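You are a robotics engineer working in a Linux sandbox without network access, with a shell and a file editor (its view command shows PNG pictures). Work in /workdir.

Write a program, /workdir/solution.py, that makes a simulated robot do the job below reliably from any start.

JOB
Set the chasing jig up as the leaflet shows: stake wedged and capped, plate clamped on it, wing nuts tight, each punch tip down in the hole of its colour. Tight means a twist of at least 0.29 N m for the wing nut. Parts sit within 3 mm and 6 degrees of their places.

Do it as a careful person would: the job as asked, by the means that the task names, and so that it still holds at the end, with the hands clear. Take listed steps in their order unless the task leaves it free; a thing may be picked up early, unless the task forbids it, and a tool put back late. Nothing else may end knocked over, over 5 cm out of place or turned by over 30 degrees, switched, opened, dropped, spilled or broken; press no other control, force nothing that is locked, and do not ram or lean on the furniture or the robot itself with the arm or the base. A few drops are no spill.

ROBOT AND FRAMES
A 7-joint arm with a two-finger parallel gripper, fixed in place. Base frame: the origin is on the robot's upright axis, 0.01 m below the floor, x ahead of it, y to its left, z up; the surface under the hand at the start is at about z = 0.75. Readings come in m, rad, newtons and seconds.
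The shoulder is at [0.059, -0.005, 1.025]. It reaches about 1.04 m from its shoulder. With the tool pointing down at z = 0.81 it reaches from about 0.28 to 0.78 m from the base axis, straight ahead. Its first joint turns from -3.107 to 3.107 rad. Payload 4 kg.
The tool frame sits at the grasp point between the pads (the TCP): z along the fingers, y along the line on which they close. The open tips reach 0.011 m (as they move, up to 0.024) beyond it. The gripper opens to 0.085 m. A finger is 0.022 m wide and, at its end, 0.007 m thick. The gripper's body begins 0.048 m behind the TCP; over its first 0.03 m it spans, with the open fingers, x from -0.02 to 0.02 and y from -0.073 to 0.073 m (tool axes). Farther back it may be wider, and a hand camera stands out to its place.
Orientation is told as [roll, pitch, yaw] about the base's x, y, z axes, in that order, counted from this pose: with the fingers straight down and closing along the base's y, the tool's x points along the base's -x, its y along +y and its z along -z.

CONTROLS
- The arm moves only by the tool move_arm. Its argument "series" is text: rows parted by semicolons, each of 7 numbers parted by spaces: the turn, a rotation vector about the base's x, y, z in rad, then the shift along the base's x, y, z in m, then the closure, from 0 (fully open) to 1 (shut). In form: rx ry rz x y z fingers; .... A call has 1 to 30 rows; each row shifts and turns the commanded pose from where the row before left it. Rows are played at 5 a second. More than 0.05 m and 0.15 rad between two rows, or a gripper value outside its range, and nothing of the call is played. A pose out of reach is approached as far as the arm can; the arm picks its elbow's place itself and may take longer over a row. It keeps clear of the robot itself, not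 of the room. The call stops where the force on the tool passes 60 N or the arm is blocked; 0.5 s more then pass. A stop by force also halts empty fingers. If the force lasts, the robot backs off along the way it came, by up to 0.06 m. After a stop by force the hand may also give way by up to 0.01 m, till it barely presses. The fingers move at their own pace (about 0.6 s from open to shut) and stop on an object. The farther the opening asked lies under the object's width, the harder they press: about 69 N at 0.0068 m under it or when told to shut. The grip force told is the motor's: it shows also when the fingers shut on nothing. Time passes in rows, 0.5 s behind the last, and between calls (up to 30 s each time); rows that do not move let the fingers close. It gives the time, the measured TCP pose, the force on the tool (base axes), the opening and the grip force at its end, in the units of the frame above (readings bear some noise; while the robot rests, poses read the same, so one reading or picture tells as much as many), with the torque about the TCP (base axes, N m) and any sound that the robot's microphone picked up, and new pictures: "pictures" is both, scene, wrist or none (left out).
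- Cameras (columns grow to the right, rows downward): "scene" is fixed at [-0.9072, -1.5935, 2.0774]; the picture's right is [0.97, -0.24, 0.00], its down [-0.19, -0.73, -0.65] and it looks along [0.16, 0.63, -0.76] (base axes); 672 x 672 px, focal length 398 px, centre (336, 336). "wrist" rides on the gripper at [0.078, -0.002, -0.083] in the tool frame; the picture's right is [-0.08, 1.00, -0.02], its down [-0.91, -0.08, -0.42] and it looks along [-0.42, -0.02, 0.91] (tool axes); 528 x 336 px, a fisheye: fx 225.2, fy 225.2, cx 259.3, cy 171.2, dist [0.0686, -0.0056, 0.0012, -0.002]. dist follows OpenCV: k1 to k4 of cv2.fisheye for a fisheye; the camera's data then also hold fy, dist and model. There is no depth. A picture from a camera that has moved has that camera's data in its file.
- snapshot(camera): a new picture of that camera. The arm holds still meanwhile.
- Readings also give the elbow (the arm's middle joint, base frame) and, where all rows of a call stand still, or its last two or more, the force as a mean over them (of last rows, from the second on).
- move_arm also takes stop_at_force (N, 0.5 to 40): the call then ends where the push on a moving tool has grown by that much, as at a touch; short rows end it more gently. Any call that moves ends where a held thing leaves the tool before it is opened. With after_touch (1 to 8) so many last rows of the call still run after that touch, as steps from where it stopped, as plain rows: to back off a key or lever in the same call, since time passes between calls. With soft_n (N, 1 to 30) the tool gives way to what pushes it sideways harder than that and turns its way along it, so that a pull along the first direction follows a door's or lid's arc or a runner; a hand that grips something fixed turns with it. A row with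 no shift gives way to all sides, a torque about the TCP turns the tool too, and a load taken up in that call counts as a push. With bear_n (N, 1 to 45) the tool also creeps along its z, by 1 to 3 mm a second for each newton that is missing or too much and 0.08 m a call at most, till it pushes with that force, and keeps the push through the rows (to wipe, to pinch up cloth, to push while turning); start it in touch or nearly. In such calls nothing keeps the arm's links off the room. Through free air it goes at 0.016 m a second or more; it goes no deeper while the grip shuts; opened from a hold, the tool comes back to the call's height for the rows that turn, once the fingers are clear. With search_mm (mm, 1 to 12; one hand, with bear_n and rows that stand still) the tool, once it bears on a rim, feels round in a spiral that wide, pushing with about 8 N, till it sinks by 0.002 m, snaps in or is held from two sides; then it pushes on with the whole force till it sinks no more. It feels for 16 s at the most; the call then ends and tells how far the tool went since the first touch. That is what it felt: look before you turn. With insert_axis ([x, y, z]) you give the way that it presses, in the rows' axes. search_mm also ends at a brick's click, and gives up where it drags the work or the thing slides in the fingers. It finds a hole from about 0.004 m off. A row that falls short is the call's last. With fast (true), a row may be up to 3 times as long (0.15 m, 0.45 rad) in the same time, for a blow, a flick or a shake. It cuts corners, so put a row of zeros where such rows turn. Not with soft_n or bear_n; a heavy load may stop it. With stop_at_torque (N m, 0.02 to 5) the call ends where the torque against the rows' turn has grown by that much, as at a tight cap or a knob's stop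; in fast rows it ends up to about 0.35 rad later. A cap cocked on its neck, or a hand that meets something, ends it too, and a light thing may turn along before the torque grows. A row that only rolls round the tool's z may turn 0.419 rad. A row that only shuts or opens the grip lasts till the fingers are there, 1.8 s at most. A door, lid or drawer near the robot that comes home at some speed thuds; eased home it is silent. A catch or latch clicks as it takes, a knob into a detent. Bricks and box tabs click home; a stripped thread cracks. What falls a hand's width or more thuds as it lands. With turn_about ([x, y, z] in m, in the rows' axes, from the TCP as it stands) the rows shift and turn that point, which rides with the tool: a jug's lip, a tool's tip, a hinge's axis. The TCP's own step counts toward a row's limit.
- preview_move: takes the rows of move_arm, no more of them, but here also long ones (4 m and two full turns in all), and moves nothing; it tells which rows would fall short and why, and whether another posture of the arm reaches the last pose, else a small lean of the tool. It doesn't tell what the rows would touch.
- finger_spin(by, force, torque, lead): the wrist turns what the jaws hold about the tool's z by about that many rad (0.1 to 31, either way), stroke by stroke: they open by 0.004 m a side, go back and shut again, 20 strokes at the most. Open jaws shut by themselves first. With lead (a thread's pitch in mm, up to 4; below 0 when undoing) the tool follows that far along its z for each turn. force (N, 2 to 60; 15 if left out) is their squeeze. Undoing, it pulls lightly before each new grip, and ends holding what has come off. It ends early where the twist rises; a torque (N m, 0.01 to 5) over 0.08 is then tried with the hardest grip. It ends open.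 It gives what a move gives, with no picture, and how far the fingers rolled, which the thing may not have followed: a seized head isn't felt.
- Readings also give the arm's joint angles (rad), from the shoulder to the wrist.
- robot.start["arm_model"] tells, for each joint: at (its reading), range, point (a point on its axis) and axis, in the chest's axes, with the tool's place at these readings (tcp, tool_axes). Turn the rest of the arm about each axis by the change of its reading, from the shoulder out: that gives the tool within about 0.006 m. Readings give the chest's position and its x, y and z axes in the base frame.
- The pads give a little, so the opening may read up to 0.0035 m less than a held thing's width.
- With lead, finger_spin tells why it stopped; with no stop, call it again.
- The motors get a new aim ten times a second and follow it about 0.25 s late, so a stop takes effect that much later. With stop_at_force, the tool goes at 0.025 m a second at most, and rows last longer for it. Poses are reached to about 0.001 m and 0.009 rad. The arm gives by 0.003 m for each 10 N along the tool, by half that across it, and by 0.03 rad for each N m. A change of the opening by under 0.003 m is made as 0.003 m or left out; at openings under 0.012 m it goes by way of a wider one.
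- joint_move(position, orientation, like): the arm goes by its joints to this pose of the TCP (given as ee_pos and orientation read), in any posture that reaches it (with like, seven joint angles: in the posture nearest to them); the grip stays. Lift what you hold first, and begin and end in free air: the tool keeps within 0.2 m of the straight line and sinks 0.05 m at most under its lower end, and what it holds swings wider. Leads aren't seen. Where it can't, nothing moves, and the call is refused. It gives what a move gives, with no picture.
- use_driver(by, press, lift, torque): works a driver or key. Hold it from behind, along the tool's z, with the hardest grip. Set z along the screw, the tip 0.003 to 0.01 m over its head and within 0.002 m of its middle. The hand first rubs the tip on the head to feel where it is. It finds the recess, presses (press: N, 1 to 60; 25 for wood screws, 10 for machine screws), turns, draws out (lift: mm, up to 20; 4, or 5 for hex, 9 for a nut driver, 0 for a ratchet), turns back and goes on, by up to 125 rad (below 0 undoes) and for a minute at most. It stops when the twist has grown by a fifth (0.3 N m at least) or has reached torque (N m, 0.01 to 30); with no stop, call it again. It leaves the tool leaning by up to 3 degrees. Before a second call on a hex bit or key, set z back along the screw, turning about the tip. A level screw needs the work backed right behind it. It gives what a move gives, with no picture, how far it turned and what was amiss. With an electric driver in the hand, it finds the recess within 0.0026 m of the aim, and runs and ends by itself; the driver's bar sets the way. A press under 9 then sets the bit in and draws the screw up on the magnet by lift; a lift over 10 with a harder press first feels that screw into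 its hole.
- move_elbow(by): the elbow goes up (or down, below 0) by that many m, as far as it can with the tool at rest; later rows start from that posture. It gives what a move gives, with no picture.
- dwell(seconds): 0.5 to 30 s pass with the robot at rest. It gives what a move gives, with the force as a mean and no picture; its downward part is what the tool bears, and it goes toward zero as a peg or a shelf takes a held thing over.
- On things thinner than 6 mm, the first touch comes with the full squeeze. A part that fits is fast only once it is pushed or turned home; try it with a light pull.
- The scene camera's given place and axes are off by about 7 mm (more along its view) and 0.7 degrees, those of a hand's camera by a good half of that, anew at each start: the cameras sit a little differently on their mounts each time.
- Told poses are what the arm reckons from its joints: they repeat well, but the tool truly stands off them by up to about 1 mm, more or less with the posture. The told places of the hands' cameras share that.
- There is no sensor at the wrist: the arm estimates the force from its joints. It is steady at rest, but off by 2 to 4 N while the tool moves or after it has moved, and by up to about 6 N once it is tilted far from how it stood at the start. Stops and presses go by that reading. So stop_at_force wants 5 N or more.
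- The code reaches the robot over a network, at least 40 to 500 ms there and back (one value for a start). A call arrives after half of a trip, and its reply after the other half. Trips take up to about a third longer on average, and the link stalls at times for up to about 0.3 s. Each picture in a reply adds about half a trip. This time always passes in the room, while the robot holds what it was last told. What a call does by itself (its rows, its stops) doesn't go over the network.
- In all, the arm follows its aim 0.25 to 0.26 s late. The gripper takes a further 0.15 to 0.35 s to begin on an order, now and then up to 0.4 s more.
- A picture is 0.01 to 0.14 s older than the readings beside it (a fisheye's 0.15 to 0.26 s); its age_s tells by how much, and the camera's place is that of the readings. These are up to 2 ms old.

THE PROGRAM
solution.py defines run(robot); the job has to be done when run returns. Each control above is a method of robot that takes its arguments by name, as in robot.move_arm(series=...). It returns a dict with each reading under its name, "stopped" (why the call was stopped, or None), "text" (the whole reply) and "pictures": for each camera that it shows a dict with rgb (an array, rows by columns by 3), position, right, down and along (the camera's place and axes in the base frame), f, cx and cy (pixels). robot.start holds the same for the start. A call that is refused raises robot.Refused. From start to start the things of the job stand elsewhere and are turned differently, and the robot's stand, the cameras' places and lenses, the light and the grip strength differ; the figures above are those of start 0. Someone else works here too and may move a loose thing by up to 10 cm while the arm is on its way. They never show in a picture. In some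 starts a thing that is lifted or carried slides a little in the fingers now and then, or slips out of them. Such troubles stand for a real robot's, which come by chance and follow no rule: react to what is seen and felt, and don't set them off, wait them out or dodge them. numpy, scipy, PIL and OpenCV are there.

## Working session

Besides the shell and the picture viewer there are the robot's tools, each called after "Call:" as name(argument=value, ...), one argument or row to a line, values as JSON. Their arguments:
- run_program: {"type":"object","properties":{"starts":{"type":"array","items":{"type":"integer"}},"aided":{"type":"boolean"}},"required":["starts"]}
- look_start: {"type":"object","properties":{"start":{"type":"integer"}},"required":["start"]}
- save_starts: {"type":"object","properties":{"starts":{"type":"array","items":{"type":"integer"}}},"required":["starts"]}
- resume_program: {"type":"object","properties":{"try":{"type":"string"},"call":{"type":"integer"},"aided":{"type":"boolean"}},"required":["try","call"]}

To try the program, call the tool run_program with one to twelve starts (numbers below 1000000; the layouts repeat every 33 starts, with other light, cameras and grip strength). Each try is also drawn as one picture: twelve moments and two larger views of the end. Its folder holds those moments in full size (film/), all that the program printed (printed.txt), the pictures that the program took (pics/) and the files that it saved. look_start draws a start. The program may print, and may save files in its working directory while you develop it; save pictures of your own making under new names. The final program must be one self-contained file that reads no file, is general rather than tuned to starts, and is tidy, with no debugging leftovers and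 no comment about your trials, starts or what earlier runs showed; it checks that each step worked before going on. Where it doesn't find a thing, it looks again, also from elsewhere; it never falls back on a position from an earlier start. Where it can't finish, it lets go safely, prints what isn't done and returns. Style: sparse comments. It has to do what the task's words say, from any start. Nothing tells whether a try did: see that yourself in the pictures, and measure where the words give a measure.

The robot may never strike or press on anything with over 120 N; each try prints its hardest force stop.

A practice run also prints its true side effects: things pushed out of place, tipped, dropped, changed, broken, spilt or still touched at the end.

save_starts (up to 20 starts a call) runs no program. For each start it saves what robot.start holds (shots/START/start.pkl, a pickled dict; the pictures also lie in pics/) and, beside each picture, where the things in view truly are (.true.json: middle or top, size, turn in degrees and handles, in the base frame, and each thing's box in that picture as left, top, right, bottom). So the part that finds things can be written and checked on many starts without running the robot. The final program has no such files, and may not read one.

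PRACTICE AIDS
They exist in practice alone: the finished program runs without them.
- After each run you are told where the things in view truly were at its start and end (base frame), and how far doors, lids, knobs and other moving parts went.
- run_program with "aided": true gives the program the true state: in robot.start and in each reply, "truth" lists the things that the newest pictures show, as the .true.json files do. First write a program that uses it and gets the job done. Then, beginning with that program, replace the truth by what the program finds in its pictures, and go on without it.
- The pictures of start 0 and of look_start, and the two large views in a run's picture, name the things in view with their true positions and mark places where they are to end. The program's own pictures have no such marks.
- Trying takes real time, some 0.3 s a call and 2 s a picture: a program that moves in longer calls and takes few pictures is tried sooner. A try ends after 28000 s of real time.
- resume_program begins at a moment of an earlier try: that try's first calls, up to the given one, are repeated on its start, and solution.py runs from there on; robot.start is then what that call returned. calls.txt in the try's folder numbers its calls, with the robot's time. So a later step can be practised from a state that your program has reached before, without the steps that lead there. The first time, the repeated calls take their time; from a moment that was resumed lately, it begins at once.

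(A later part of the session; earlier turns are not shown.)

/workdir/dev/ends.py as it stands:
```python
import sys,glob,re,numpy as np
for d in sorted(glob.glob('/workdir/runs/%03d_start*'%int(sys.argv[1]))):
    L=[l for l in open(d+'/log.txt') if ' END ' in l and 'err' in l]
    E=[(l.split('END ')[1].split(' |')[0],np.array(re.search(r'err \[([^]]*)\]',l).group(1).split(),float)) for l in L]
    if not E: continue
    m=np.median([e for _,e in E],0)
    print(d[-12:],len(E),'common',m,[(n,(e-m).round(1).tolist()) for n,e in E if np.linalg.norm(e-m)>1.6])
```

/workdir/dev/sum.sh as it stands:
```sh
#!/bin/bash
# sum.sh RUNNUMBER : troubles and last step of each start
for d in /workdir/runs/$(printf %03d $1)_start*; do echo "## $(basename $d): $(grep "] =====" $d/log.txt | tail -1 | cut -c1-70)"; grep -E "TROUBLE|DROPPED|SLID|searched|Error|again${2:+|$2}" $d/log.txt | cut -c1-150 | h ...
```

```bash
cd /workdir; dev/sum.sh 45 "REFUSED|no way|dragged" 10; python3 dev/ends.py 45; ls runs | tail -12; wc -l src/*.py
```

```text
## 045_start101: [651] ===== end t 1258.2
[61] searched 2.8 [ 0.  -0.1  2.8] [ 0.4 -1.  -2.7]
[103] TROUBLE the cap is not where it was
[169] REFUSED, then True [-0.12  0.78  0.06  1.1  -0.36  1.08 -2.04] [ 0.09  0.5  -0.41  1.68  0.45  0.71  2.56]
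[383] searched -3.6 [ 0.4 -1.2 -3.6] [ 1.  -0.5 -2.2]
## 045_start109: [670] ===== end t 1381.0
[379] REFUSED, then True [ 0.28  0.52 -0.12  2.35 -1.14  0.71 -0.44] [-0.14  0.86 -0.14  1.64 -0.65  1.25  2.53]
[469] TROUBLE the wing nut is not where it was
[495] REFUSED, then True [ 0.01  0.84 -0.33  1.91 -0.69  0.93  2.54] [-0.06  0.67  0.    2.08 -1.1   0.81 -0.53]
[497]    SLID | err [ 0.7  0.8 -1.6] yaw -0.0 tilt 1 
## 045_start112: [223] ===== end t 920.0
[36] TROUBLE the stake is not where it was
[82] TROUBLE no stake was found
[99] TROUBLE no stake was found
[117] TROUBLE no stake was found
[133] TROUBLE no stake was found
[150] TROUBLE no stake was found
[167] TROUBLE no stake was found
[184] TROUBLE no stake was found
[203] TROUBLE no stake was found
[222] TROUBLE no stake was found
## 045_start113: [722] ===== end t 1362.7
[219] TROUBLE the dog is not where it was
## 045_start114: [696] ===== end t 1621.1
[104] TROUBLE the cap is not where it was
## 045_start116: [762] ===== end t 1660.1
[274] REFUSED, then True [ 0.12  0.89  0.03  1.24 -0.22  1.06 -1.24] [-0.27  1.    0.    1.57 -1.19  1.1   2.47]
[299] searched -0.7 [ 0.8 -0.5 -0.7] [-1.1  0.5  2.2]
[533] TROUBLE the wing nut is not where it was
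## 045_start117: [795] ===== end t 2021.0
[87] REFUSED, then True [ 0.37  1.03  0.05  0.42 -0.28  1.44 -2.37] [ 1.03  0.4   0.63  1.31  0.15  1.13 -0.08]
[116] TROUBLE the cap is not where it was
[154] REFUSED, then False [1.05 0.85 0.02 0.61 0.78 2.03 2.86] [ 0.16  0.81 -0.06  0.86 -0.1   1.95  1.66]
[154] no way True None
[154] TROUBLE the way was not free
[174] REFUSED, then True [ 1.09  0.86  0.17  0.53  0.7   2.05 -0.19] [ 0.48  0.82  0.06  0.71  0.14  2.   -1.03]
[177] REFUSED, then True [ 0.48  0.82  0.06  0.71  0.14  2.   -1.03] [-0.12  0.79 -0.04  0.89 -0.43  1.95 -1.88]
[495] TROUBLE the wing nut was not gripped
[497] TROUBLE the wing nut is not where it was
[506] TROUBLE the wing nut can't be taken where it lies
## 045_start119: [696] ===== end t 1357.1
[92] searched -0.0 [ 0.1 -0.7  2.4] [-2.6 -2.3 -3.3]
[230] searched 3.6 [-1.2 -2.1  3.6] [ 0.5 -1.1  0.9]
[232]    SLID | err [-0.1 -0.3  1.2] yaw 0.7 tilt 3 
[518] REFUSED, then True [-1.48  1.14 -0.15  1.23 -0.56  1.6   2.55] [-1.32  0.64  0.    1.96 -0.84  0.74 -0.85]
045_start101 14 common [-0.2   0.6   0.15] []
045_start109 14 common [-0.15 -0.85 -0.6 ] [('wing nut', [0.2, 0.1, 1.7])]
045_start113 14 common [-0.55  0.75 -0.15] []
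045_start114 12 common [ 0.    0.25 -0.4 ] []
045_start116 12 common [-1.1   0.15  0.  ] []
045_start117 14 common [-0.1   0.   -0.65] []
045_start119 14 common [-0.3   0.7   0.45] []
039_start104
039_start108
039_start109
039_start111
045_start101
045_start109
045_start112
045_start113
045_start114
045_start116
045_start117
045_start119
  195 src/a_geom.py
  148 src/b_parts.py
  216 src/c_pictures.py
  107 src/d_see.py
  193 src/e_arm.py
  148 src/f_bench.py
  163 src/g_plan.py
  189 src/h_look.py
  258 src/i_handle.py
  251 src/j_job.py
 1868 total
```

```bash
cd /workdir; cat src/a_geom.py src/b_parts.py
```

```text
"""Sets up the chasing jig: stake, wedge, cap, plate, dogs, wing nuts, punches.

Everything is found with the wrist camera by fitting shape models to its pictures.
Lengths are in metres; shapes are written in millimetres at scale 1.
"""
import collections
import contextlib
import copy
import functools
import itertools

import cv2
import numpy as np
from scipy import ndimage
from scipy.spatial import ConvexHull
from scipy.spatial.transform import Rotation

MM = 0.001
DEG = np.pi / 180
EX, EY, EZ = np.eye(3)
TOOL_DOWN = np.diag([-1.0, 1.0, -1.0])


# ---------------------------------------------------------------- poses

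def rot(vector):
    return cv2.Rodrigues(np.asarray(vector, float))[0]


def rotvec(matrix):
    return Rotation.from_matrix(matrix[:3, :3]).as_rotvec()


def pose(p=(0, 0, 0), R=np.eye(3)):
    T = np.eye(4)
    T[:3, :3], T[:3, 3] = R, p
    return T


def flat(p, yaw=0.0):
    return pose(p, rot(EZ * yaw))


def inv(T):
    return pose(-T[:3, :3].T @ T[:3, 3], T[:3, :3].T)


def apply(T, points):
    return np.asarray(points, float) @ T[:3, :3].T + T[:3, 3]


def shifted(T, by):
    return pose(T[:3, 3] + by, T[:3, :3])


def turned(T, vector, about):
    R = rot(vector)
    return pose(about + R @ (T[:3, 3] - about), R @ T[:3, :3])


def yaw_of(T):
    return np.arctan2(T[1, 0], T[0, 0])


def upright(T):
    return T[2, 2] > 0.9


def heading(angle):
    return np.array([np.cos(angle), np.sin(angle), 0.0])


def bearing(v):
    return np.arctan2(v[1], v[0])


def wrap(angle, period=2 * np.pi):
    return (angle + period / 2) % period - period / 2


def norm(v):
    return np.linalg.norm(v, axis=-1)


def unit(v):
    return v / (norm(v)[..., None] + 1e-12)


def hand(yaw, pitch=0.0, roll=0.0):
    """Tool axes with the camera looking along yaw; pitch swings the fingers that way."""
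    return rot(EZ * yaw) @ rot(EX * roll) @ rot(-EY * pitch) @ TOOL_DOWN


# ---------------------------------------------------------------- shapes

def circle(radius, x=0.0, y=0.0, n=24):
    a = (np.arange(n) + 0.5) * 2 * np.pi / n
    return np.c_[np.cos(a), np.sin(a)] * radius / np.cos(np.pi / n) + [x, y]


def rect(x0, x1, y0, y1):
    return np.array([[x0, y0], [x1, y0], [x1, y1], [x0, y1]], float)


def lifted(outline, z):
    return np.c_[outline, np.broadcast_to(z, len(outline))]


class Shape:
    """Convex solids, and points on their edges with the faces that meet there."""

    def __init__(self, step, mm):
        self.step, self.mm, self.rows, self.corners, self.planes = step, mm, [], [], []

    def edge(self, a, b, face1, face2, smooth=False):
        n = max(1, int(round(norm(b - a) / self.step)))
        for t in (np.arange(n) + 0.5) / n:
            self.rows.append(np.r_[(a + t * (b - a)) * self.mm, unit(b - a), face1, face2, smooth])

    def solid(self, corners):
        self.corners.append(corners * self.mm)
        self.planes.append(np.unique(ConvexHull(corners * self.mm).equations.round(7), axis=0))

    def prism(self, outline, z0, z1, T=np.eye(4), smooth=False, foot=True, top=True, hollow=False, taper=1.0):
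        low, high = apply(T, lifted(outline * taper, z0)), apply(T, lifted(outline, z1))
        up = T[:3, 2]
        sides = unit(np.cross(low - np.roll(low, 1, axis=0), high - low))
        for i in range(len(low)):
            if top:
                self.edge(high[i - 1], high[i], sides[i], up, smooth)
            if foot:
                self.edge(low[i - 1], low[i], sides[i], -up, smooth)
            self.edge(low[i - 1], high[i - 1], sides[i - 1], sides[i], smooth)
        if not hollow:
            self.solid(np.vstack([low, high]))

    def mark(self, outline, z, T=np.eye(4)):
        loop = apply(T, lifted(outline, z))
        for i in range(len(loop)):
            self.edge(loop[i - 1], loop[i], T[:3, 2], T[:3, 2])

    def belt(self, outline, z):
        loop = lifted(outline, z)
        for i in range(len(loop)):
            side = unit(np.cross(loop[i] - loop[i - 1], EZ))
            self.edge(loop[i - 1], loop[i], side, side)

    def finish(self):
        rows = np.array(self.rows)
        self.points, self.tangents, self.face1, self.face2 = np.split(rows[:, :12], 4, axis=1)
        self.smooth = rows[:, 12] > 0

    def contains(self, points):
        return np.any([(points @ planes[:, :3].T + planes[:, 3] < 0).all(axis=1) for planes in self.planes], axis=0)

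    def hides(self, points, eye):
        hidden = np.zeros(len(points), bool)
        for planes in self.planes:
            depth = points @ planes[:, :3].T + planes[:, 3] + 0.2 * MM
            rate = (eye - points) @ planes[:, :3].T
            t = -depth / np.where(np.abs(rate) < 1e-12, 1e-12, rate)
            enter = np.where(rate < 0, t, 0).max(axis=1)
            leave = np.where(rate >= 0, t, 1).min(axis=1)
            hidden |= enter < leave
        return hidden

    def visible(self, eye):
        to_eye = unit(eye - self.points)
        a, b = (to_eye * self.face1).sum(1), (to_eye * self.face2).sum(1)
        outline = a * b < 0
        index = np.flatnonzero(outline | (~self.smooth & (np.minimum(a, b) > 0.12)))
        index = index[~self.hides(self.points[index], eye)]
        return index, outline[index]


def finger_outlines(gap):
    """Outlines (y, z in mm, tool frame) and half widths of the links of one finger."""
    a = np.arctan2(37, 44) - np.arcsin((gap / MM / 2 - 5.7) / 57.5)
    c, s = np.cos(a), np.sin(a)
    y, tip = gap / MM / 2, 44 * c + 37 * s - 33
    ky, kz = 30.6 + 31.5 * c + 3.7 * s, -83.5 + 31.5 * s - 3.7 * c
    return [
        ([(y, tip), (y + 7.5, tip), (y + 7.5, tip - 38), (y, tip - 38)], 11),
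        ([(y + 7, tip - 4), (y + 14, tip - 20), (y + 14, tip - 45), (y + 7, tip - 45)], 8),
        ([(y + 1, tip - 39), (y + 14, tip - 38), (y + 30, tip - 46), (ky + 7, kz + 3),
          (ky + 5, kz - 6), (30, -90), (7, -78)], 19.5),
    ]


def gripper_solids(gap):
    solids = [np.array(list(itertools.product((-30, 30), (-38, 38), (-63, -75)))) * MM]
    for outline, half in finger_outlines(gap):
        for side in (-1, 1):
            solids.append(np.array([(x, side * y, z) for y, z in outline for x in (-half, half)]) * MM)
    return solids


# ---------------------------------------------------------------- models

ORIGIN = (0, 0, 0)
FRONT = pose(R=np.array([[0, 0, -1], [-1, 0, 0], [0, 1, 0]]))
SIDE = pose(R=rot(EX * np.pi / 2))
POSTS = [flat(ORIGIN, k * 120 * DEG) for k in range(3)]
HOLES = [(-50.6 + 44.7 * k, -158.3) for k in range(4)]
BOARD_TOP, BLOCK_TOP, RACK_TOP, POST_TOP, STUD_TOP = 23.1, 82.4, 71.9, 131.1, 154.5
BLOCK, STUD, SLOT_FLOOR = 38.9, 95.3, 44


def draw_jig(shape):
    shape.prism(rect(-96.7, 134.8, -184.1, 130.1), 0, BOARD_TOP)
    shape.prism(rect(-BLOCK, BLOCK, -BLOCK, BLOCK), BOARD_TOP, BLOCK_TOP)
    shape.mark(rect(-9.8, 9.8, -11.8, 11.8), BLOCK_TOP)
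    shape.mark(rect(-6.2, 6.2, SLOT_FLOOR, 60.4), BLOCK, FRONT)
    post = np.array([(82.2, BOARD_TOP), (118.1, BOARD_TOP), (118.1, POST_TOP), (84.6, POST_TOP), (82.2, 126)])
    for T in POSTS:
        shape.prism(post, -12.3, 12.3, T @ SIDE)
        shape.prism(circle(3.1, STUD, n=12), POST_TOP, STUD_TOP, T, smooth=True, foot=False)
    shape.prism(rect(-69.4, 102.7, -175.5, -141.1), BOARD_TOP, RACK_TOP)
    for x, y in HOLES:
        shape.mark(circle(14.2, x, y, 16), RACK_TOP)
        shape.mark(circle(6.8, x, y, 12), RACK_TOP)
    for x, y in rect(-83, 121, -170, 116):
        shape.solid(np.vstack([lifted(circle(9, x, y, 6), z) for z in (BOARD_TOP, BOARD_TOP + 7)]))


def draw_stake(shape):
    shape.prism(circle(24, n=36), 50.4, 73.2, smooth=True)
    shape.prism(rect(-9.8, 9.8, -11.6, 11.6), 0, 50.4, top=False)
    for yaw in (0, np.pi):
        shape.mark(rect(-6.5, 6.5, 10.8, 29.2), 9.8, flat(ORIGIN, yaw) @ FRONT)


def draw_wedge(shape):
    shape.prism(np.array([(-60.5, 0), (60.5, 0), (60.5, 9.8), (-60.5, 19.2)]), -5.8, 5.8, SIDE)


def draw_cap(shape):
    shape.prism(circle(28.2, n=48), 0, 16.3, smooth=True)


def draw_plate(shape):
    shape.prism(circle(79.2, n=64), 17, 18.4, smooth=True, hollow=True)
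    floor, rim = circle(51, n=12), circle(78, n=12)
    shape.solid(np.vstack([lifted(floor, z) for z in (0, 1.4)]))
    for i in range(12):
        shape.solid(np.vstack([lifted(ring[[i - 1, i]], z + dz) for ring, z in ((floor, 0), (rim, 17)) for dz in (0, 1.3)]))


def draw_dog(shape):
    half = [(-25.7, 4.6), (-15.3, 10.5), (22.9, 10.5)]
    shape.prism(np.array([(x, -y) for x, y in half] + half[::-1]), 0, 9.8)
    shape.mark(circle(4.2, n=14), 9.8)
    shape.mark(circle(2.6, 15.3, n=10), 9.8)


def draw_nut(shape):
    shape.prism(circle(7.4), 0, 10.6, smooth=True)
    shape.mark(circle(7.4), 10.6)
    shape.mark(circle(3.3, n=14), 10.6)
    wing = np.array([(6.8, 2.8), (13, 5.5), (18.4, 10.2), (19.2, 14), (18.7, 18.3), (16, 19.8), (11.8, 19), (6.8, 10.6)])
    for yaw in (0, np.pi):
        shape.prism(wing, -1.7, 1.7, flat(ORIGIN, yaw) @ FRONT, smooth=True)


def draw_punch(shape):
    shape.prism(circle(5.9), 0, 24, smooth=True, top=False, taper=0.25)
    shape.prism(circle(5.9), 24, 94.2, smooth=True, foot=False)
    for z in (24, 65.5, 88.5):
        shape.belt(circle(6.1), z)


def draw_stand(shape):
    shape.prism(rect(-89.5, 89.5, -29, 29), 0, 50.5)


def draw_keeper(shape):
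    shape.prism(rect(-38.5, 38.5, -38.5, 38.5), 0, 38)


class Kind:
    """A kind of thing. A rest is a tilt and a spin that it can lie at, and the turn after which it looks the same."""

    def __init__(self, name, count, draw, step, rests):
        self.name, self.count, self.draw, self.step, self.angles = name, count, draw, step, np.array(rests) * DEG

    def resize(self, scale):
        self.mm = scale * MM
        self.shape = Shape(self.step, self.mm)
        self.draw(self.shape)
        self.shape.finish()
        self.corners = np.vstack(self.shape.corners)
        self.hull = np.vstack([self.corners, self.shape.points[::3]])
        self.middle = (self.corners.min(axis=0) + self.corners.max(axis=0)) / 2
        self.radius = norm(self.corners - self.middle).max()
        self.rests = [(resting(self, rot(EY * tilt) @ rot(EZ * spin)), period) for tilt, spin, period in self.angles]


def resting(kind, R, spot=ORIGIN):
    """The pose of a thing with these axes that touches the level of a spot, with its middle above it."""
    return pose(spot - np.r_[(R @ kind.middle)[:2], (kind.corners @ R[2]).min()], R)


JIG = Kind("jig", 1, draw_jig, 6, [])
STAKE = Kind("stake", 1, draw_stake, 2, [(0, 0, 0), (74.3, 0, 360), (76.2, 90, 360)])
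WEDGE = Kind("wedge", 1, draw_wedge, 3, [(0, 0, 360)])
CAP = Kind("cap", 1, draw_cap, 3, [(0, 0, 0)])
PLATE = Kind("plate", 1, draw_plate, 6, [(0, 0, 0)])
DOG = Kind("dog", 3, draw_dog, 2, [(0, 0, 360)])
NUT = Kind("wing nut", 3, draw_nut, 1.5, [(0, 0, 180), (90, 0, 360), (90, 17, 360), (90, -17, 360), (121, 0, 360)])
PUNCH = Kind("punch", 4, draw_punch, 2, [(90, 0, 360)])
STAND = Kind("punch stand", 1, draw_stand, 6, [(0, 0, 180)])
KEEPER = Kind("keeper", 1, draw_keeper, 6, [(0, 0, 90), (90, 0, 180)])
KINDS = [JIG, STAKE, WEDGE, CAP, PLATE, DOG, NUT, PUNCH, STAND, KEEPER]


class Thing:
    def __init__(self, kind, T):
        self.kind, self.T, self.moves, self.hole = kind, T, 0, None

    @property
    def middle(self):
        return apply(self.T, self.kind.middle)

    @property
    def floor(self):
        return apply(self.T, self.kind.corners)[:, 2].min()


def solids_of(things, level=0.0):
    """The corners of those solids of some things that reach above a level."""
    solids = [apply(thing.T, corners) for thing in things for corners in thing.kind.shape.corners]
    return [solid for solid in solids if solid[:, 2].max() > level]


def unhidden(things):
    """A test for which points an eye sees past these things."""
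    def keep(points, eye):
        seen = np.ones(len(points), bool)
        for thing in things:
            back = inv(thing.T)
            seen &= ~thing.kind.shape.hides(apply(back, points), apply(back, eye))
        return seen
    return keep
```

```bash
cd /workdir; cat src/c_pictures.py src/d_see.py src/f_bench.py
```

```text
# ---------------------------------------------------------------- pictures

def sample(image, uv):
    """Bilinear samples of an image at an array of pixel positions."""
    spots = uv.reshape(-1, 2).astype(np.float32)
    grid = np.vstack([spots, np.zeros((1024 - len(spots) % 1024, 2), np.float32)]).reshape(-1, 1024, 2)
    values = cv2.remap(image, grid, None, cv2.INTER_LINEAR)
    return values.reshape(-1, *image.shape[2:])[:len(spots)].reshape(uv.shape[:-1] + image.shape[2:])


def disc(radius):
    return cv2.getStructuringElement(cv2.MORPH_ELLIPSE, (2 * radius + 1,) * 2)


def chroma(rgb):
    """Log ratios red/green and blue/green."""
    logs = np.log(np.asarray(rgb, np.float32) + 4)
    return logs[..., ::2] - logs[..., 1:2]


def edge_field(rgb):
    """Per pixel, the direction of the edge as a doubled angle from the first axis; clear edges have length 1."""
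    image = cv2.GaussianBlur(np.dstack([np.log(rgb[..., 1] + 4), 2 * chroma(rgb)]), (0, 0), 0.7)
    dx, dy = np.gradient(image, axis=(0, 1))
    tensor = np.dstack([(dy * dy - dx * dx).sum(2), (-2 * dx * dy).sum(2), (dx * dx + dy * dy).sum(2)])
    tensor = cv2.GaussianBlur(tensor, (0, 0), 0.7)
    return tensor[..., :2] / (tensor[..., 2:] + 0.003)


class Optics:
    """What all views share: the correction (shift, turn) of the camera's told place, and the table top's chroma."""

    def __init__(self):
        self.mount, self.green = np.zeros(6), np.zeros(2)


class View:
    """A picture of the wrist camera."""

    def __init__(self, picture, tool, gap, optics):
        u, _, vt = np.linalg.svd(np.array([picture["right"], picture["down"], picture["along"]]).T)
        self.told = pose(picture["position"], u @ vt)
        self.tool, self.gap, self.optics = tool, gap, optics
        self.focal = np.array([picture["f"], picture["fy"]])
        self.centre = np.array([picture["cx"], picture["cy"]]) - 0.5
        self.lens = np.r_[np.asarray(picture["dist"])[::-1], 1.0]
        self.rgb = np.asarray(picture["rgb"], np.float32)

    def camera(self, mount=None):
        mount = self.optics.mount if mount is None else mount
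        return self.told @ pose(mount[:3], rot(mount[3:6]))

    @property
    def eye(self):
        return self.camera()[:3, 3]

    def project(self, points, mount=None):
        q = apply(inv(self.camera(mount)), points)
        r = np.hypot(q[..., 0], q[..., 1]) + 1e-12
        angle = np.minimum(np.arctan2(r, q[..., 2]), 1.5)
        return q[..., :2] * (angle * np.polyval(self.lens, angle ** 2) / r)[..., None] * self.focal + self.centre

    def rays(self, uv):
        m = (np.asarray(uv, float) - self.centre) / self.focal
        angle = radius = np.minimum(norm(m), 1.45)
        for _ in range(8):
            angle = radius / np.polyval(self.lens, angle ** 2)
        local = np.concatenate([unit(m) * np.sin(angle)[..., None], np.cos(angle)[..., None]], axis=-1)
        return local @ self.camera()[:3, :3].T

    def on_level(self, uv, z):
        rays, eye = self.rays(uv), self.eye
        return eye + rays * ((z - eye[2]) / np.minimum(rays[..., 2], -1e-3))[..., None]

    def cover(self, solids, grow=0):
        """Mask of the pixels that these convex solids cover."""
        mask = np.zeros(self.rgb.shape[:2], np.uint8)
        camera = self.camera()
        steps = np.linspace(0, 1, 8, endpoint=False)[:, None]
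        for corners in solids:
            q = apply(inv(camera), corners)
            if q[:, 2].max() < 0.01:
                continue
            q[:, 2] = np.maximum(q[:, 2], 0.003)
            rim = q[cv2.convexHull((q[:, :2] / q[:, 2:]).astype(np.float32), returnPoints=False)[:, 0]]
            loop = rim[:, None] + steps * (np.roll(rim, -1, axis=0) - rim)[:, None]
            uv = self.project(apply(camera, loop.reshape(-1, 3)))
            cv2.fillPoly(mask, [np.round(uv * 8).astype(np.int32)], 1, shift=3)
        if grow:
            mask = cv2.dilate(mask, disc(grow))
        return mask > 0

    def clear(self):
        rows, cols = np.indices(self.rgb.shape[:2])
        clear = np.hypot(cols - self.centre[0], rows - self.centre[1]) < 254
        clear[:2] = clear[-2:] = clear[:, :2] = clear[:, -2:] = False
        fingers = [apply(self.tool, s) for s in gripper_solids(self.gap)]
        return (clear & ~self.cover(fingers, 3 if self.optics.mount.any() else 16)).astype(np.float32)

    def edges(self):
        return edge_field(self.rgb)

    def table_colour(self):
        """The chroma of the greenest of the large even areas."""
        rgb = cv2.blur(self.rgb, (5, 5))
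        colours = chroma(rgb[(self.clear > 0) & (rgb.max(axis=2) < 200)])[::7]
        colour = np.median(colours[colours[:, 0] < np.percentile(colours[:, 0], 12)], axis=0)
        for _ in range(5):
            colour = np.average(colours, axis=0, weights=(norm(colours - colour) < 0.07) + 1e-9)
        return colour

    def oddness(self):
        """How unlike the table top each pixel is; the top itself stays under about 1."""
        rgb = cv2.GaussianBlur(self.rgb, (0, 0), 0.8)
        tint, light = norm(chroma(rgb) - self.optics.green), np.log(rgb[..., 1] + 4)
        plain = (tint < 0.07) * self.clear + np.float32(1e-4)
        usual = cv2.blur(light * plain, (41, 41)) / cv2.blur(plain, (41, 41))
        return np.minimum(np.hypot(tint / 0.08, (light - usual) / 0.4) + (rgb.min(axis=2) > 210), 4).astype(np.float32)

    def foreign(self, uv):
        return np.clip(sample(self.oddness, uv) - 0.75, 0, 1)

    def trace(self, shape, T, keep=None, mount=None):
        """A shape's visible edge points: their indices, which are outline, their pixels and directions."""
        eye = self.camera(mount)[:3, 3]
        index, outline = shape.visible(apply(np.linalg.inv(T), eye))
        points = apply(T, shape.points[index])
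        uv = self.project(points, mount)
        along = unit(self.project(apply(T, shape.points[index] + shape.tangents[index] * 1e-4), mount) - uv)
        use = (sample(self.clear, uv) > 0.99) & (keep(points, eye) if keep else True)
        return index[use], outline[use], uv[use], along[use]

    def find_edges(self, uv, along, reach):
        """For model edge pixels: the picture's edge nearby, its normal and a weight."""
        normal = along[:, ::-1] * [1, -1]
        offsets = np.arange(-reach - 1, reach + 1.01, 0.5)
        spots = uv[:, None] + offsets[:, None] * normal[:, None]
        profile = sum(sample(self.rgb, spots + k * along[:, None]) for k in (-1, 0, 1)) / 3
        slope = norm(ndimage.gaussian_filter1d(profile, 1.3, axis=1, order=1, mode="nearest")) * 2
        left, middle, right = slope[:, :-2], slope[:, 1:-1], slope[:, 2:]
        offsets = offsets[1:-1]
        merit = np.sqrt(middle) * ((middle >= left) & (middle > right)) * np.exp(-(offsets / reach) ** 2)
        best = np.arange(len(uv)), merit.argmax(axis=1)
        bend = np.minimum(left[best] - 2 * middle[best] + right[best], -1e-6)
        offset = offsets[best[1]] + np.clip(0.25 * (left[best] - right[best]) / bend, -0.5, 0.5)
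        weight = np.clip((middle[best] - 2) / 8, 0, 1) * (merit[best] > 0)
        found = uv + offset[:, None] * normal
        return found, normal, weight * (sample(self.clear, found) > 0.99)


class Fit:
    """Robust least squares of a shape's edges against the edges in some views.

    `place(x)` gives the shape's pose for parameters x, and `spread` how far each is expected to lie
    from its first value. With `calibrate`, the last six parameters are the camera mount.
    """

    def __init__(self, shape, views, place, first, spread, reaches, keep=None, calibrate=False):
        def errors(x):
            T, mount = place(x), x[-6:] if calibrate else None
            return np.concatenate([((view.project(apply(T, points), mount) - found) * normal).sum(1)
                                   for view, points, found, normal, _ in matches])

        first, spread = np.array(first, float), np.array(spread, float)
        self.x, self.quality = first, 0.0
        for reach in reaches:
            matches = []
            for view in views:
                index, _, uv, along = view.trace(shape, place(self.x), keep, self.x[-6:] if calibrate else None)
                if len(index) > 5:
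                    matches.append((view, shape.points[index], *view.find_edges(uv, along, reach)))
            if not matches:
                break
            strength, misfit = np.concatenate([m[4] for m in matches]), errors(self.x)
            J = np.array([errors(self.x + d) - misfit for d in np.diag(spread * 1e-4)]).T * 1e4
            step = np.zeros(len(first))
            for tolerance in np.array([1.0, 0.5, 0.3, 0.25]) * reach:
                weight = strength / (1 + ((misfit + J @ step) / tolerance) ** 2) ** 2
                H = J.T @ (J * weight[:, None]) + np.eye(len(first))
                step = -np.linalg.solve(H, J.T @ (weight * misfit) + (self.x - first) / spread)
            self.x = self.x + step * spread
            self.quality = np.mean((np.abs(misfit + J @ step) < 0.8) & (strength > 0.1))
        self.T = place(self.x)


def imprint(shape, T, view, keep):
    """A copy of a shape whose edge points lie exactly where a view shows them."""
    index, _, uv, along = view.trace(shape, T, keep)
    found, _, weight = view.find_edges(uv, along, 2.5)
    index, found, shape = index[weight > 0.3], found[weight > 0.3], copy.deepcopy(shape)
    distances = norm(apply(T, shape.points[index]) - view.eye)
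    shape.points[index] = apply(inv(T), view.eye + view.rays(found) * distances[:, None])
    return shape


def agreement(shape, T, views, keep=None):
    """How well the views show a shape: edge support, contrast with the table top, and warmth of its colour."""
    support, weights, contrast, warmth = [], [], [], []
    for view in views:
        index, outline, uv, along = view.trace(shape, T, keep)
        angle = 2 * np.arctan2(along[:, 0], along[:, 1])
        support.extend((sample(view.edges, uv) * np.c_[np.cos(angle), np.sin(angle)]).sum(1))
        weights.extend(np.where(outline, 1, 0.4))
        normal = along[:, ::-1] * [1, -1]
        bulge = view.project(apply(T, shape.points[index] + (shape.face1 + shape.face2)[index] * 1e-4)) - uv
        out = (2.5 * normal * np.sign((bulge * normal).sum(1))[:, None])[outline]
        contrast.extend(view.foreign(uv[outline] - out) - view.foreign(uv[outline] + 1.4 * out))
        warmth.extend(chroma(sample(view.rgb, uv[outline] - out)) - view.optics.green)
    if len(contrast) < 10:
        return 0.0, 0.0, np.zeros(2)
    return np.average(support, weights=weights), np.mean(contrast), np.median(warmth, axis=0)


# ---------------------------------------------------------------- finding things

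CELL = 2 * MM


def level_grid(centre, half, cell):
    steps = np.arange(-round(half / cell), round(half / cell) + 1) * cell
    return centre + steps[:, None, None] * EX + steps[None, :, None] * EY


def peaks(score, size, floor):
    spots = np.argwhere((score == ndimage.maximum_filter(score, size)) & (score > floor))
    return spots[np.argsort(-score[tuple(spots.T)])]


def fill(image, corners, value):
    """Paints the hull of some (row, column) positions."""
    cv2.fillConvexPoly(image, cv2.convexHull(np.round(corners[:, 1::-1] * 16).astype(np.int32)), value, shift=4)


def sized_pose(x):
    return flat(x[:3], x[3]) @ np.diag([x[4], x[4], x[4], 1])


def jig_guesses(view, table):
    """Jig poses (x, y, z, yaw, scale) that put the rack on four dark holes in a row."""
    grid = level_grid(np.r_[view.eye[:2], table + RACK_TOP * MM], 0.42, 1.5 * MM)
    uv = view.project(grid)
    light = np.log(cv2.GaussianBlur(sample(view.rgb, uv).max(axis=2), (0, 0), 1.2) + 10)
    around = [np.roll(light, step, (0, 1)) for step in np.round(circle(7, n=10)).astype(int)]
    score = (np.min(around, axis=0) - light) * (sample(view.clear, uv) > 0.99)
    holes = grid[tuple(peaks(score, 13, 0.25)[:25].T)]
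    for a, b in itertools.permutations(holes, 2):
        scale = norm(b - a) / ((HOLES[3][0] - HOLES[0][0]) * MM)
        if 0.8 < scale < 1.3 and all(norm(holes - a - (b - a) * t).min() < 0.005 for t in (1 / 3, 2 / 3)):
            T = flat(a, bearing(b - a))
            yield np.r_[apply(T, -np.r_[HOLES[0], RACK_TOP] * MM * scale), yaw_of(T), scale]


def features(view, uv):
    return np.dstack([edge_field(sample(view.rgb, uv)), view.foreign(uv)])


def top_view(views, grid, solids, layers=features):
    """Layers on a level grid, blended from the views past some solids, and how well each cell was seen."""
    total, weights = np.zeros(grid.shape, np.float32), np.zeros(grid.shape[:2], np.float32)
    for view in views:
        reach = 1.3 * (view.eye[2] - grid[0, 0, 2])
        rows = np.flatnonzero(np.abs(grid[:, 0, 0] - view.eye[0]) < reach)
        cols = np.flatnonzero(np.abs(grid[0, :, 1] - view.eye[1]) < reach)
        if min(len(rows), len(cols)) < 5:
            continue
        near = np.s_[rows[0]:rows[-1] + 1, cols[0]:cols[-1] + 1]
        uv, rays = view.project(grid[near]), view.eye - grid[near]
        weight = sample(view.clear * ~view.cover(solids, 1), uv) * (0.3 / norm(rays)) ** 4 * unit(rays)[..., 2] ** 6
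        total[near] += weight[..., None] * layers(view, uv)
        weights[near] += weight
    return total / (weights[..., None] + 1e-3), weights


def template(kind, T, size):
    """What `top_view` would show of a thing near the origin."""
    index, _ = kind.shape.visible(apply(inv(T), 2 * EZ))
    spots = np.round(apply(T, kind.shape.points[index])[:, :2] / CELL).astype(int) + size
    angles = 2 * bearing(T[:3, :3] @ kind.shape.tangents[index].T)
    image = np.zeros((2 * size + 1, 2 * size + 1, 3), np.float32)
    np.add.at(image, tuple(spots.T), np.c_[np.cos(angles), np.sin(angles), 0 * angles] / len(index))
    inside = np.zeros(image.shape[:2], np.uint8)
    for corners in kind.shape.corners:
        fill(inside, apply(T, corners) / CELL + size, 1)
    ring = cv2.dilate(inside, disc(3)) - inside
    image[..., 2] = (inside / inside.sum() - ring / ring.sum()) / 2
    return image


def guesses(kind, views, centre, half, known, allowed, count):
    """Likely poses of a thing that rests at the height of `centre`: for each way it can lie, a few spots and turns."""
    size = int(kind.radius / CELL) + 5
    grid, solids = level_grid(centre, half + size * CELL, CELL), solids_of(known, centre[2] + MM)
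    for rest, period in kind.rests:
        index, _ = kind.shape.visible(apply(inv(rest), 2 * EZ))
        seen, _ = top_view(views, grid + EZ * np.median(apply(rest, kind.shape.points[index])[:, 2]), solids)
        yaws = np.linspace(0, period, int(period * min(size / 3, 10)) + 1, endpoint=False)
        patterns = [template(kind, flat(ORIGIN, yaw) @ rest, size) for yaw in yaws]
        spots = peaks(functools.reduce(np.maximum, (cv2.matchTemplate(seen, p, cv2.TM_CCORR) for p in patterns)), size, 0.28)
        for i, j in np.maximum(spots[allowed(grid[tuple(spots.T + size)])][:count] - 5, 0):
            window = seen[i:i + 2 * size + 11, j:j + 2 * size + 11]
            scores = np.array([cv2.matchTemplate(window, p, cv2.TM_CCORR) for p in patterns])
            floor = 0.8 * scores.max()
            while scores.max() > floor:
                k, di, dj = np.unravel_index(scores.argmax(), scores.shape)
                scores[abs(wrap(yaws - yaws[k], period or 1)) < 35 * DEG] = 0
                yield flat(grid[i + di + size, j + dj + size], yaws[k]) @ rest


def settle(kind, T, views, keep, reaches=(5, 3, 2, 2)):
    """The best fitting pose near T for a thing that keeps its tilt and its height; a lying nut may roll."""
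    middle, rolls = apply(T, kind.middle), kind is NUT and abs(T[2, 2]) < 0.1
    return Fit(kind.shape, views, lambda x: shifted(turned(T @ flat(ORIGIN, x[4]), EZ * x[3], middle), x[:3]),
               np.zeros(5), [0.005, 0.005, 0.0001, 0.2, 0.03 if rolls else 1e-6], reaches, keep).T


def best_views(views, point, count=3):
    clear = [view for view in views if sample(view.clear, view.project(point[None]))[0] > 0.99]
    return sorted(clear, key=lambda view: norm(view.eye - point))[:count]


# ---------------------------------------------------------------- the bench

WALL, EASEL = 1.0, 0.34
SLOTS = (-64.5, -21.5, 21.5, 64.5)


def opened(mask, radius):
    return cv2.morphologyEx(mask.astype(np.uint8), cv2.MORPH_OPEN, disc(int(radius / CELL))) > 0


def colour_at(points, views, keep):
    """The chroma of the more strongly coloured of the looks that the views had at some points."""
    colours = []
    for view in views:
        uv = view.project(points)
        seen = keep(points, view.eye) & (sample(view.clear, uv) > 0.99)
        if seen.mean() > 0.5:
            colours.append(np.median(chroma(sample(view.rgb, uv[seen])), axis=0) - view.optics.green)
    return np.median(sorted(colours, key=norm)[len(colours) // 2:], axis=0) if colours else np.zeros(2)


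def band_colour(punch, views, keep):
    points = apply(punch.T, np.outer([68, 71, 74], EZ) * PUNCH.mm)
    return colour_at(points, [view for view in views if abs(unit(view.eye - points[2]) @ punch.T[:3, 2]) < 0.92], keep)


def rating(thing, views, keep):
    """From about 0.7 up, the views show the thing there."""
    support, contrast, colour = agreement(thing.kind.shape, thing.T, views, keep)
    if thing.kind is PUNCH:
        return support + np.clip(norm(band_colour(thing, views, keep)) - 0.35, -0.3, 0.3)
    warmth = colour[0] - colour[1]
    off_colour = {STAKE: warmth - 0.25, DOG: warmth - 0.2, CAP: 0.4 - warmth}.get(thing.kind, 0)
    return support + contrast / 2 - np.clip(3 * off_colour, 0, 0.6)


def refined(kind, poses, views, keep):
    """The rating of the thing that fits best near one of some guessed poses, and that thing."""
    things = [Thing(kind, settle(kind, T, views, keep)) for T in poses]
    return max(((rating(thing, views, keep), thing) for thing in things), key=lambda pair: pair[0])


def has_room(thing, others):
    """Whether a thing could be there without sharing its place with another."""
    points = apply(thing.T, thing.kind.shape.points * 0.8 + thing.kind.middle * 0.2)
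    return not any(other.kind.shape.contains(apply(inv(other.T), points)).mean() > 0.03 for other in others)


class Bench:
    """What is known of the table: the jig with the parts on it, loose things, and the heights of all else."""

    def __init__(self, jig, views):
        self.jig, self.z = jig, jig[2, 3]
        self.grid = level_grid(jig[:3, 3], 0.85, CELL)
        self.placed, self.loose = [Thing(JIG, jig)], []
        rings = [apply(jig, lifted(circle(10.5, x, y, 8), RACK_TOP) * JIG.mm) for x, y in HOLES]
        self.ring_colours = unit(np.array([colour_at(ring, views, unhidden(self.placed)) for ring in rings]))
        self.chart(views)

    def others(self, thing=None):
        return [other for other in self.placed + self.loose if other is not thing]

    def file(self, thing, among):
        """Lists a thing among the placed or the loose ones."""
        for things in (self.placed, self.loose):
            things[:] = [other for other in things if other is not thing]
        among.append(thing)

    def cells(self, points):
        return (points[..., :2] - self.grid[0, 0, :2]) / CELL

    def at(self, image, points):
        i, j = np.clip(np.round(self.cells(points)).astype(int), 0, len(image) - 1).T
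        return image[i, j]

    def chart(self, views):
        """Maps the table top. Beyond it stands a wall, what is broad slopes like the leaflet, and the rest is low."""
        odd, weight = top_view(views, self.grid, solids_of(self.others()), lambda view, uv: sample(view.oddness, uv)[..., None])
        covered = cv2.dilate(self.relief(self.others()), disc(4)) > self.z
        odd = np.where(weight > 0.004, odd[..., 0], 4) * ~covered
        plain = opened(odd < 1.1, 0.016) | covered
        labels, _ = ndimage.label(plain | (norm(self.grid - apply(self.jig, EX * 0.1)) < 0.34))
        top = np.argwhere(plain & (labels == self.at(labels, self.jig[:3, 3])))
        corners = cv2.boxPoints(cv2.minAreaRect(top.astype(np.float32)))
        self.table, aisle = np.zeros((2, *odd.shape), np.uint8)
        fill(self.table, corners, 1)
        fill(aisle, np.vstack([corners, corners - self.jig[:2, 0] / CELL]), 1)
        odd *= self.table
        beyond = (ndimage.distance_transform_edt(aisle == 0) * CELL > 0.07) & (norm(self.grid[..., :2]) > 0.6)
        broad, back = opened(odd > 1.1, 0.05), apply(inv(self.jig), self.grid)[..., 0]
        easel = np.clip(0.1 + 1.5 * (back - back[broad & (back > 0.17)].min(initial=1)), 0.1, EASEL)
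        self.bulky = opened(odd > 2.5, 0.02) | broad | beyond
        self.clutter = np.float32(self.z + np.select([beyond, broad, opened(odd > 2.5, 0.012)], [WALL, easel, 0.05]))

    def relief(self, things):
        heights = np.zeros(self.grid.shape[:2], np.float32)
        for solid in sorted(solids_of(things), key=lambda solid: solid[:, 2].max()):
            fill(heights, self.cells(solid), solid[:, 2].max())
        return heights

    def hole_for(self, punch, views):
        """The number of the hole whose ring has the colour of a punch's band; None where no band shows."""
        colour = band_colour(punch, views, unhidden(self.others(punch)))
        return np.argmax(self.ring_colours @ colour) if norm(colour) > 0.45 else None

    def find(self, kind, views, centre, half, area, count, known):
        """Ratings and things of a kind that may lie in an area near a point; what is mostly hidden counts for little."""
        keep = unhidden(known)
        for T in guesses(kind, views, centre, half, known, functools.partial(self.at, area), count):
            near = best_views(views, apply(T, kind.middle))
            score, thing = refined(kind, [T], near, keep)
            shown = max((keep(apply(thing.T, kind.hull), view.eye).mean() for view in near), default=0)
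            yield score - 2 * max(0, 0.55 - shown), thing

    def sightings(self, thing, views, centre, reach, least):
        """Where a thing may be, on any level patch near a point, the likeliest first."""
        known, found = self.others(thing), []
        relief, near = np.maximum(self.relief(known), self.z), norm(self.grid[..., :2] - centre[:2]) < reach
        for z in np.unique(relief[near]):
            if (opened(relief == z, 0.014) & near).any():
                found += [(score + 0.2 * (z > self.z + MM), seen) for score, seen in
                          self.find(thing.kind, views, np.r_[centre[:2], z], reach, (relief == z) & near, 3, known)]
        found = sorted((pair for pair in found if pair[0] > least and has_room(pair[1], known)), key=lambda pair: -pair[0])
        for score, seen in found[:1]: log('sighted', thing.kind.name, reach, round(score, 2), describe(seen), round((seen.floor - self.z) / MM), terr(seen))  #D
        return [seen for _, seen in found]

    def take_stock(self, views):
        """Finds the things that are still on the table, the large ones first."""
        self.loose, left = [], {kind: kind.count - sum(thing.kind is kind for thing in self.placed) for kind in KINDS}
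        for group in ((PLATE, STAND, KEEPER), (CAP, STAKE), (WEDGE, DOG, NUT), (PUNCH,)):
            self.chart(views)
            area = cv2.dilate(self.table, np.ones((121, 121))) if PLATE in group else self.table
            area = (area > 0) & (self.relief(self.others()) < self.z) & ~(self.bulky & (NUT in group or PUNCH in group))
            found = [pair for kind in group if left[kind] > 0
                     for pair in self.find(kind, views, self.jig[:3, 3], 0.7, area, left[kind] + 4, self.others())]
            for score, thing in sorted(found, key=lambda pair: -pair[0]):
                if score > 0.6 and left[thing.kind] > 0 and has_room(thing, self.others()):
                    left[thing.kind] -= 1
                    self.loose.append(thing)
                    thing.score = score  #D
                    if thing.kind is STAND:
                        self.loose += [Thing(PUNCH, thing.T @ pose(np.array([x, 0, 6]) * STAND.mm)) for x in SLOTS]
            for punch in (thing for thing in self.loose if thing.kind is PUNCH and thing.hole is None):
                punch.hole = self.hole_for(punch, best_views(views, punch.middle, 8))
                left[PUNCH] -= punch.hole is not None
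        self.chart(views)
```

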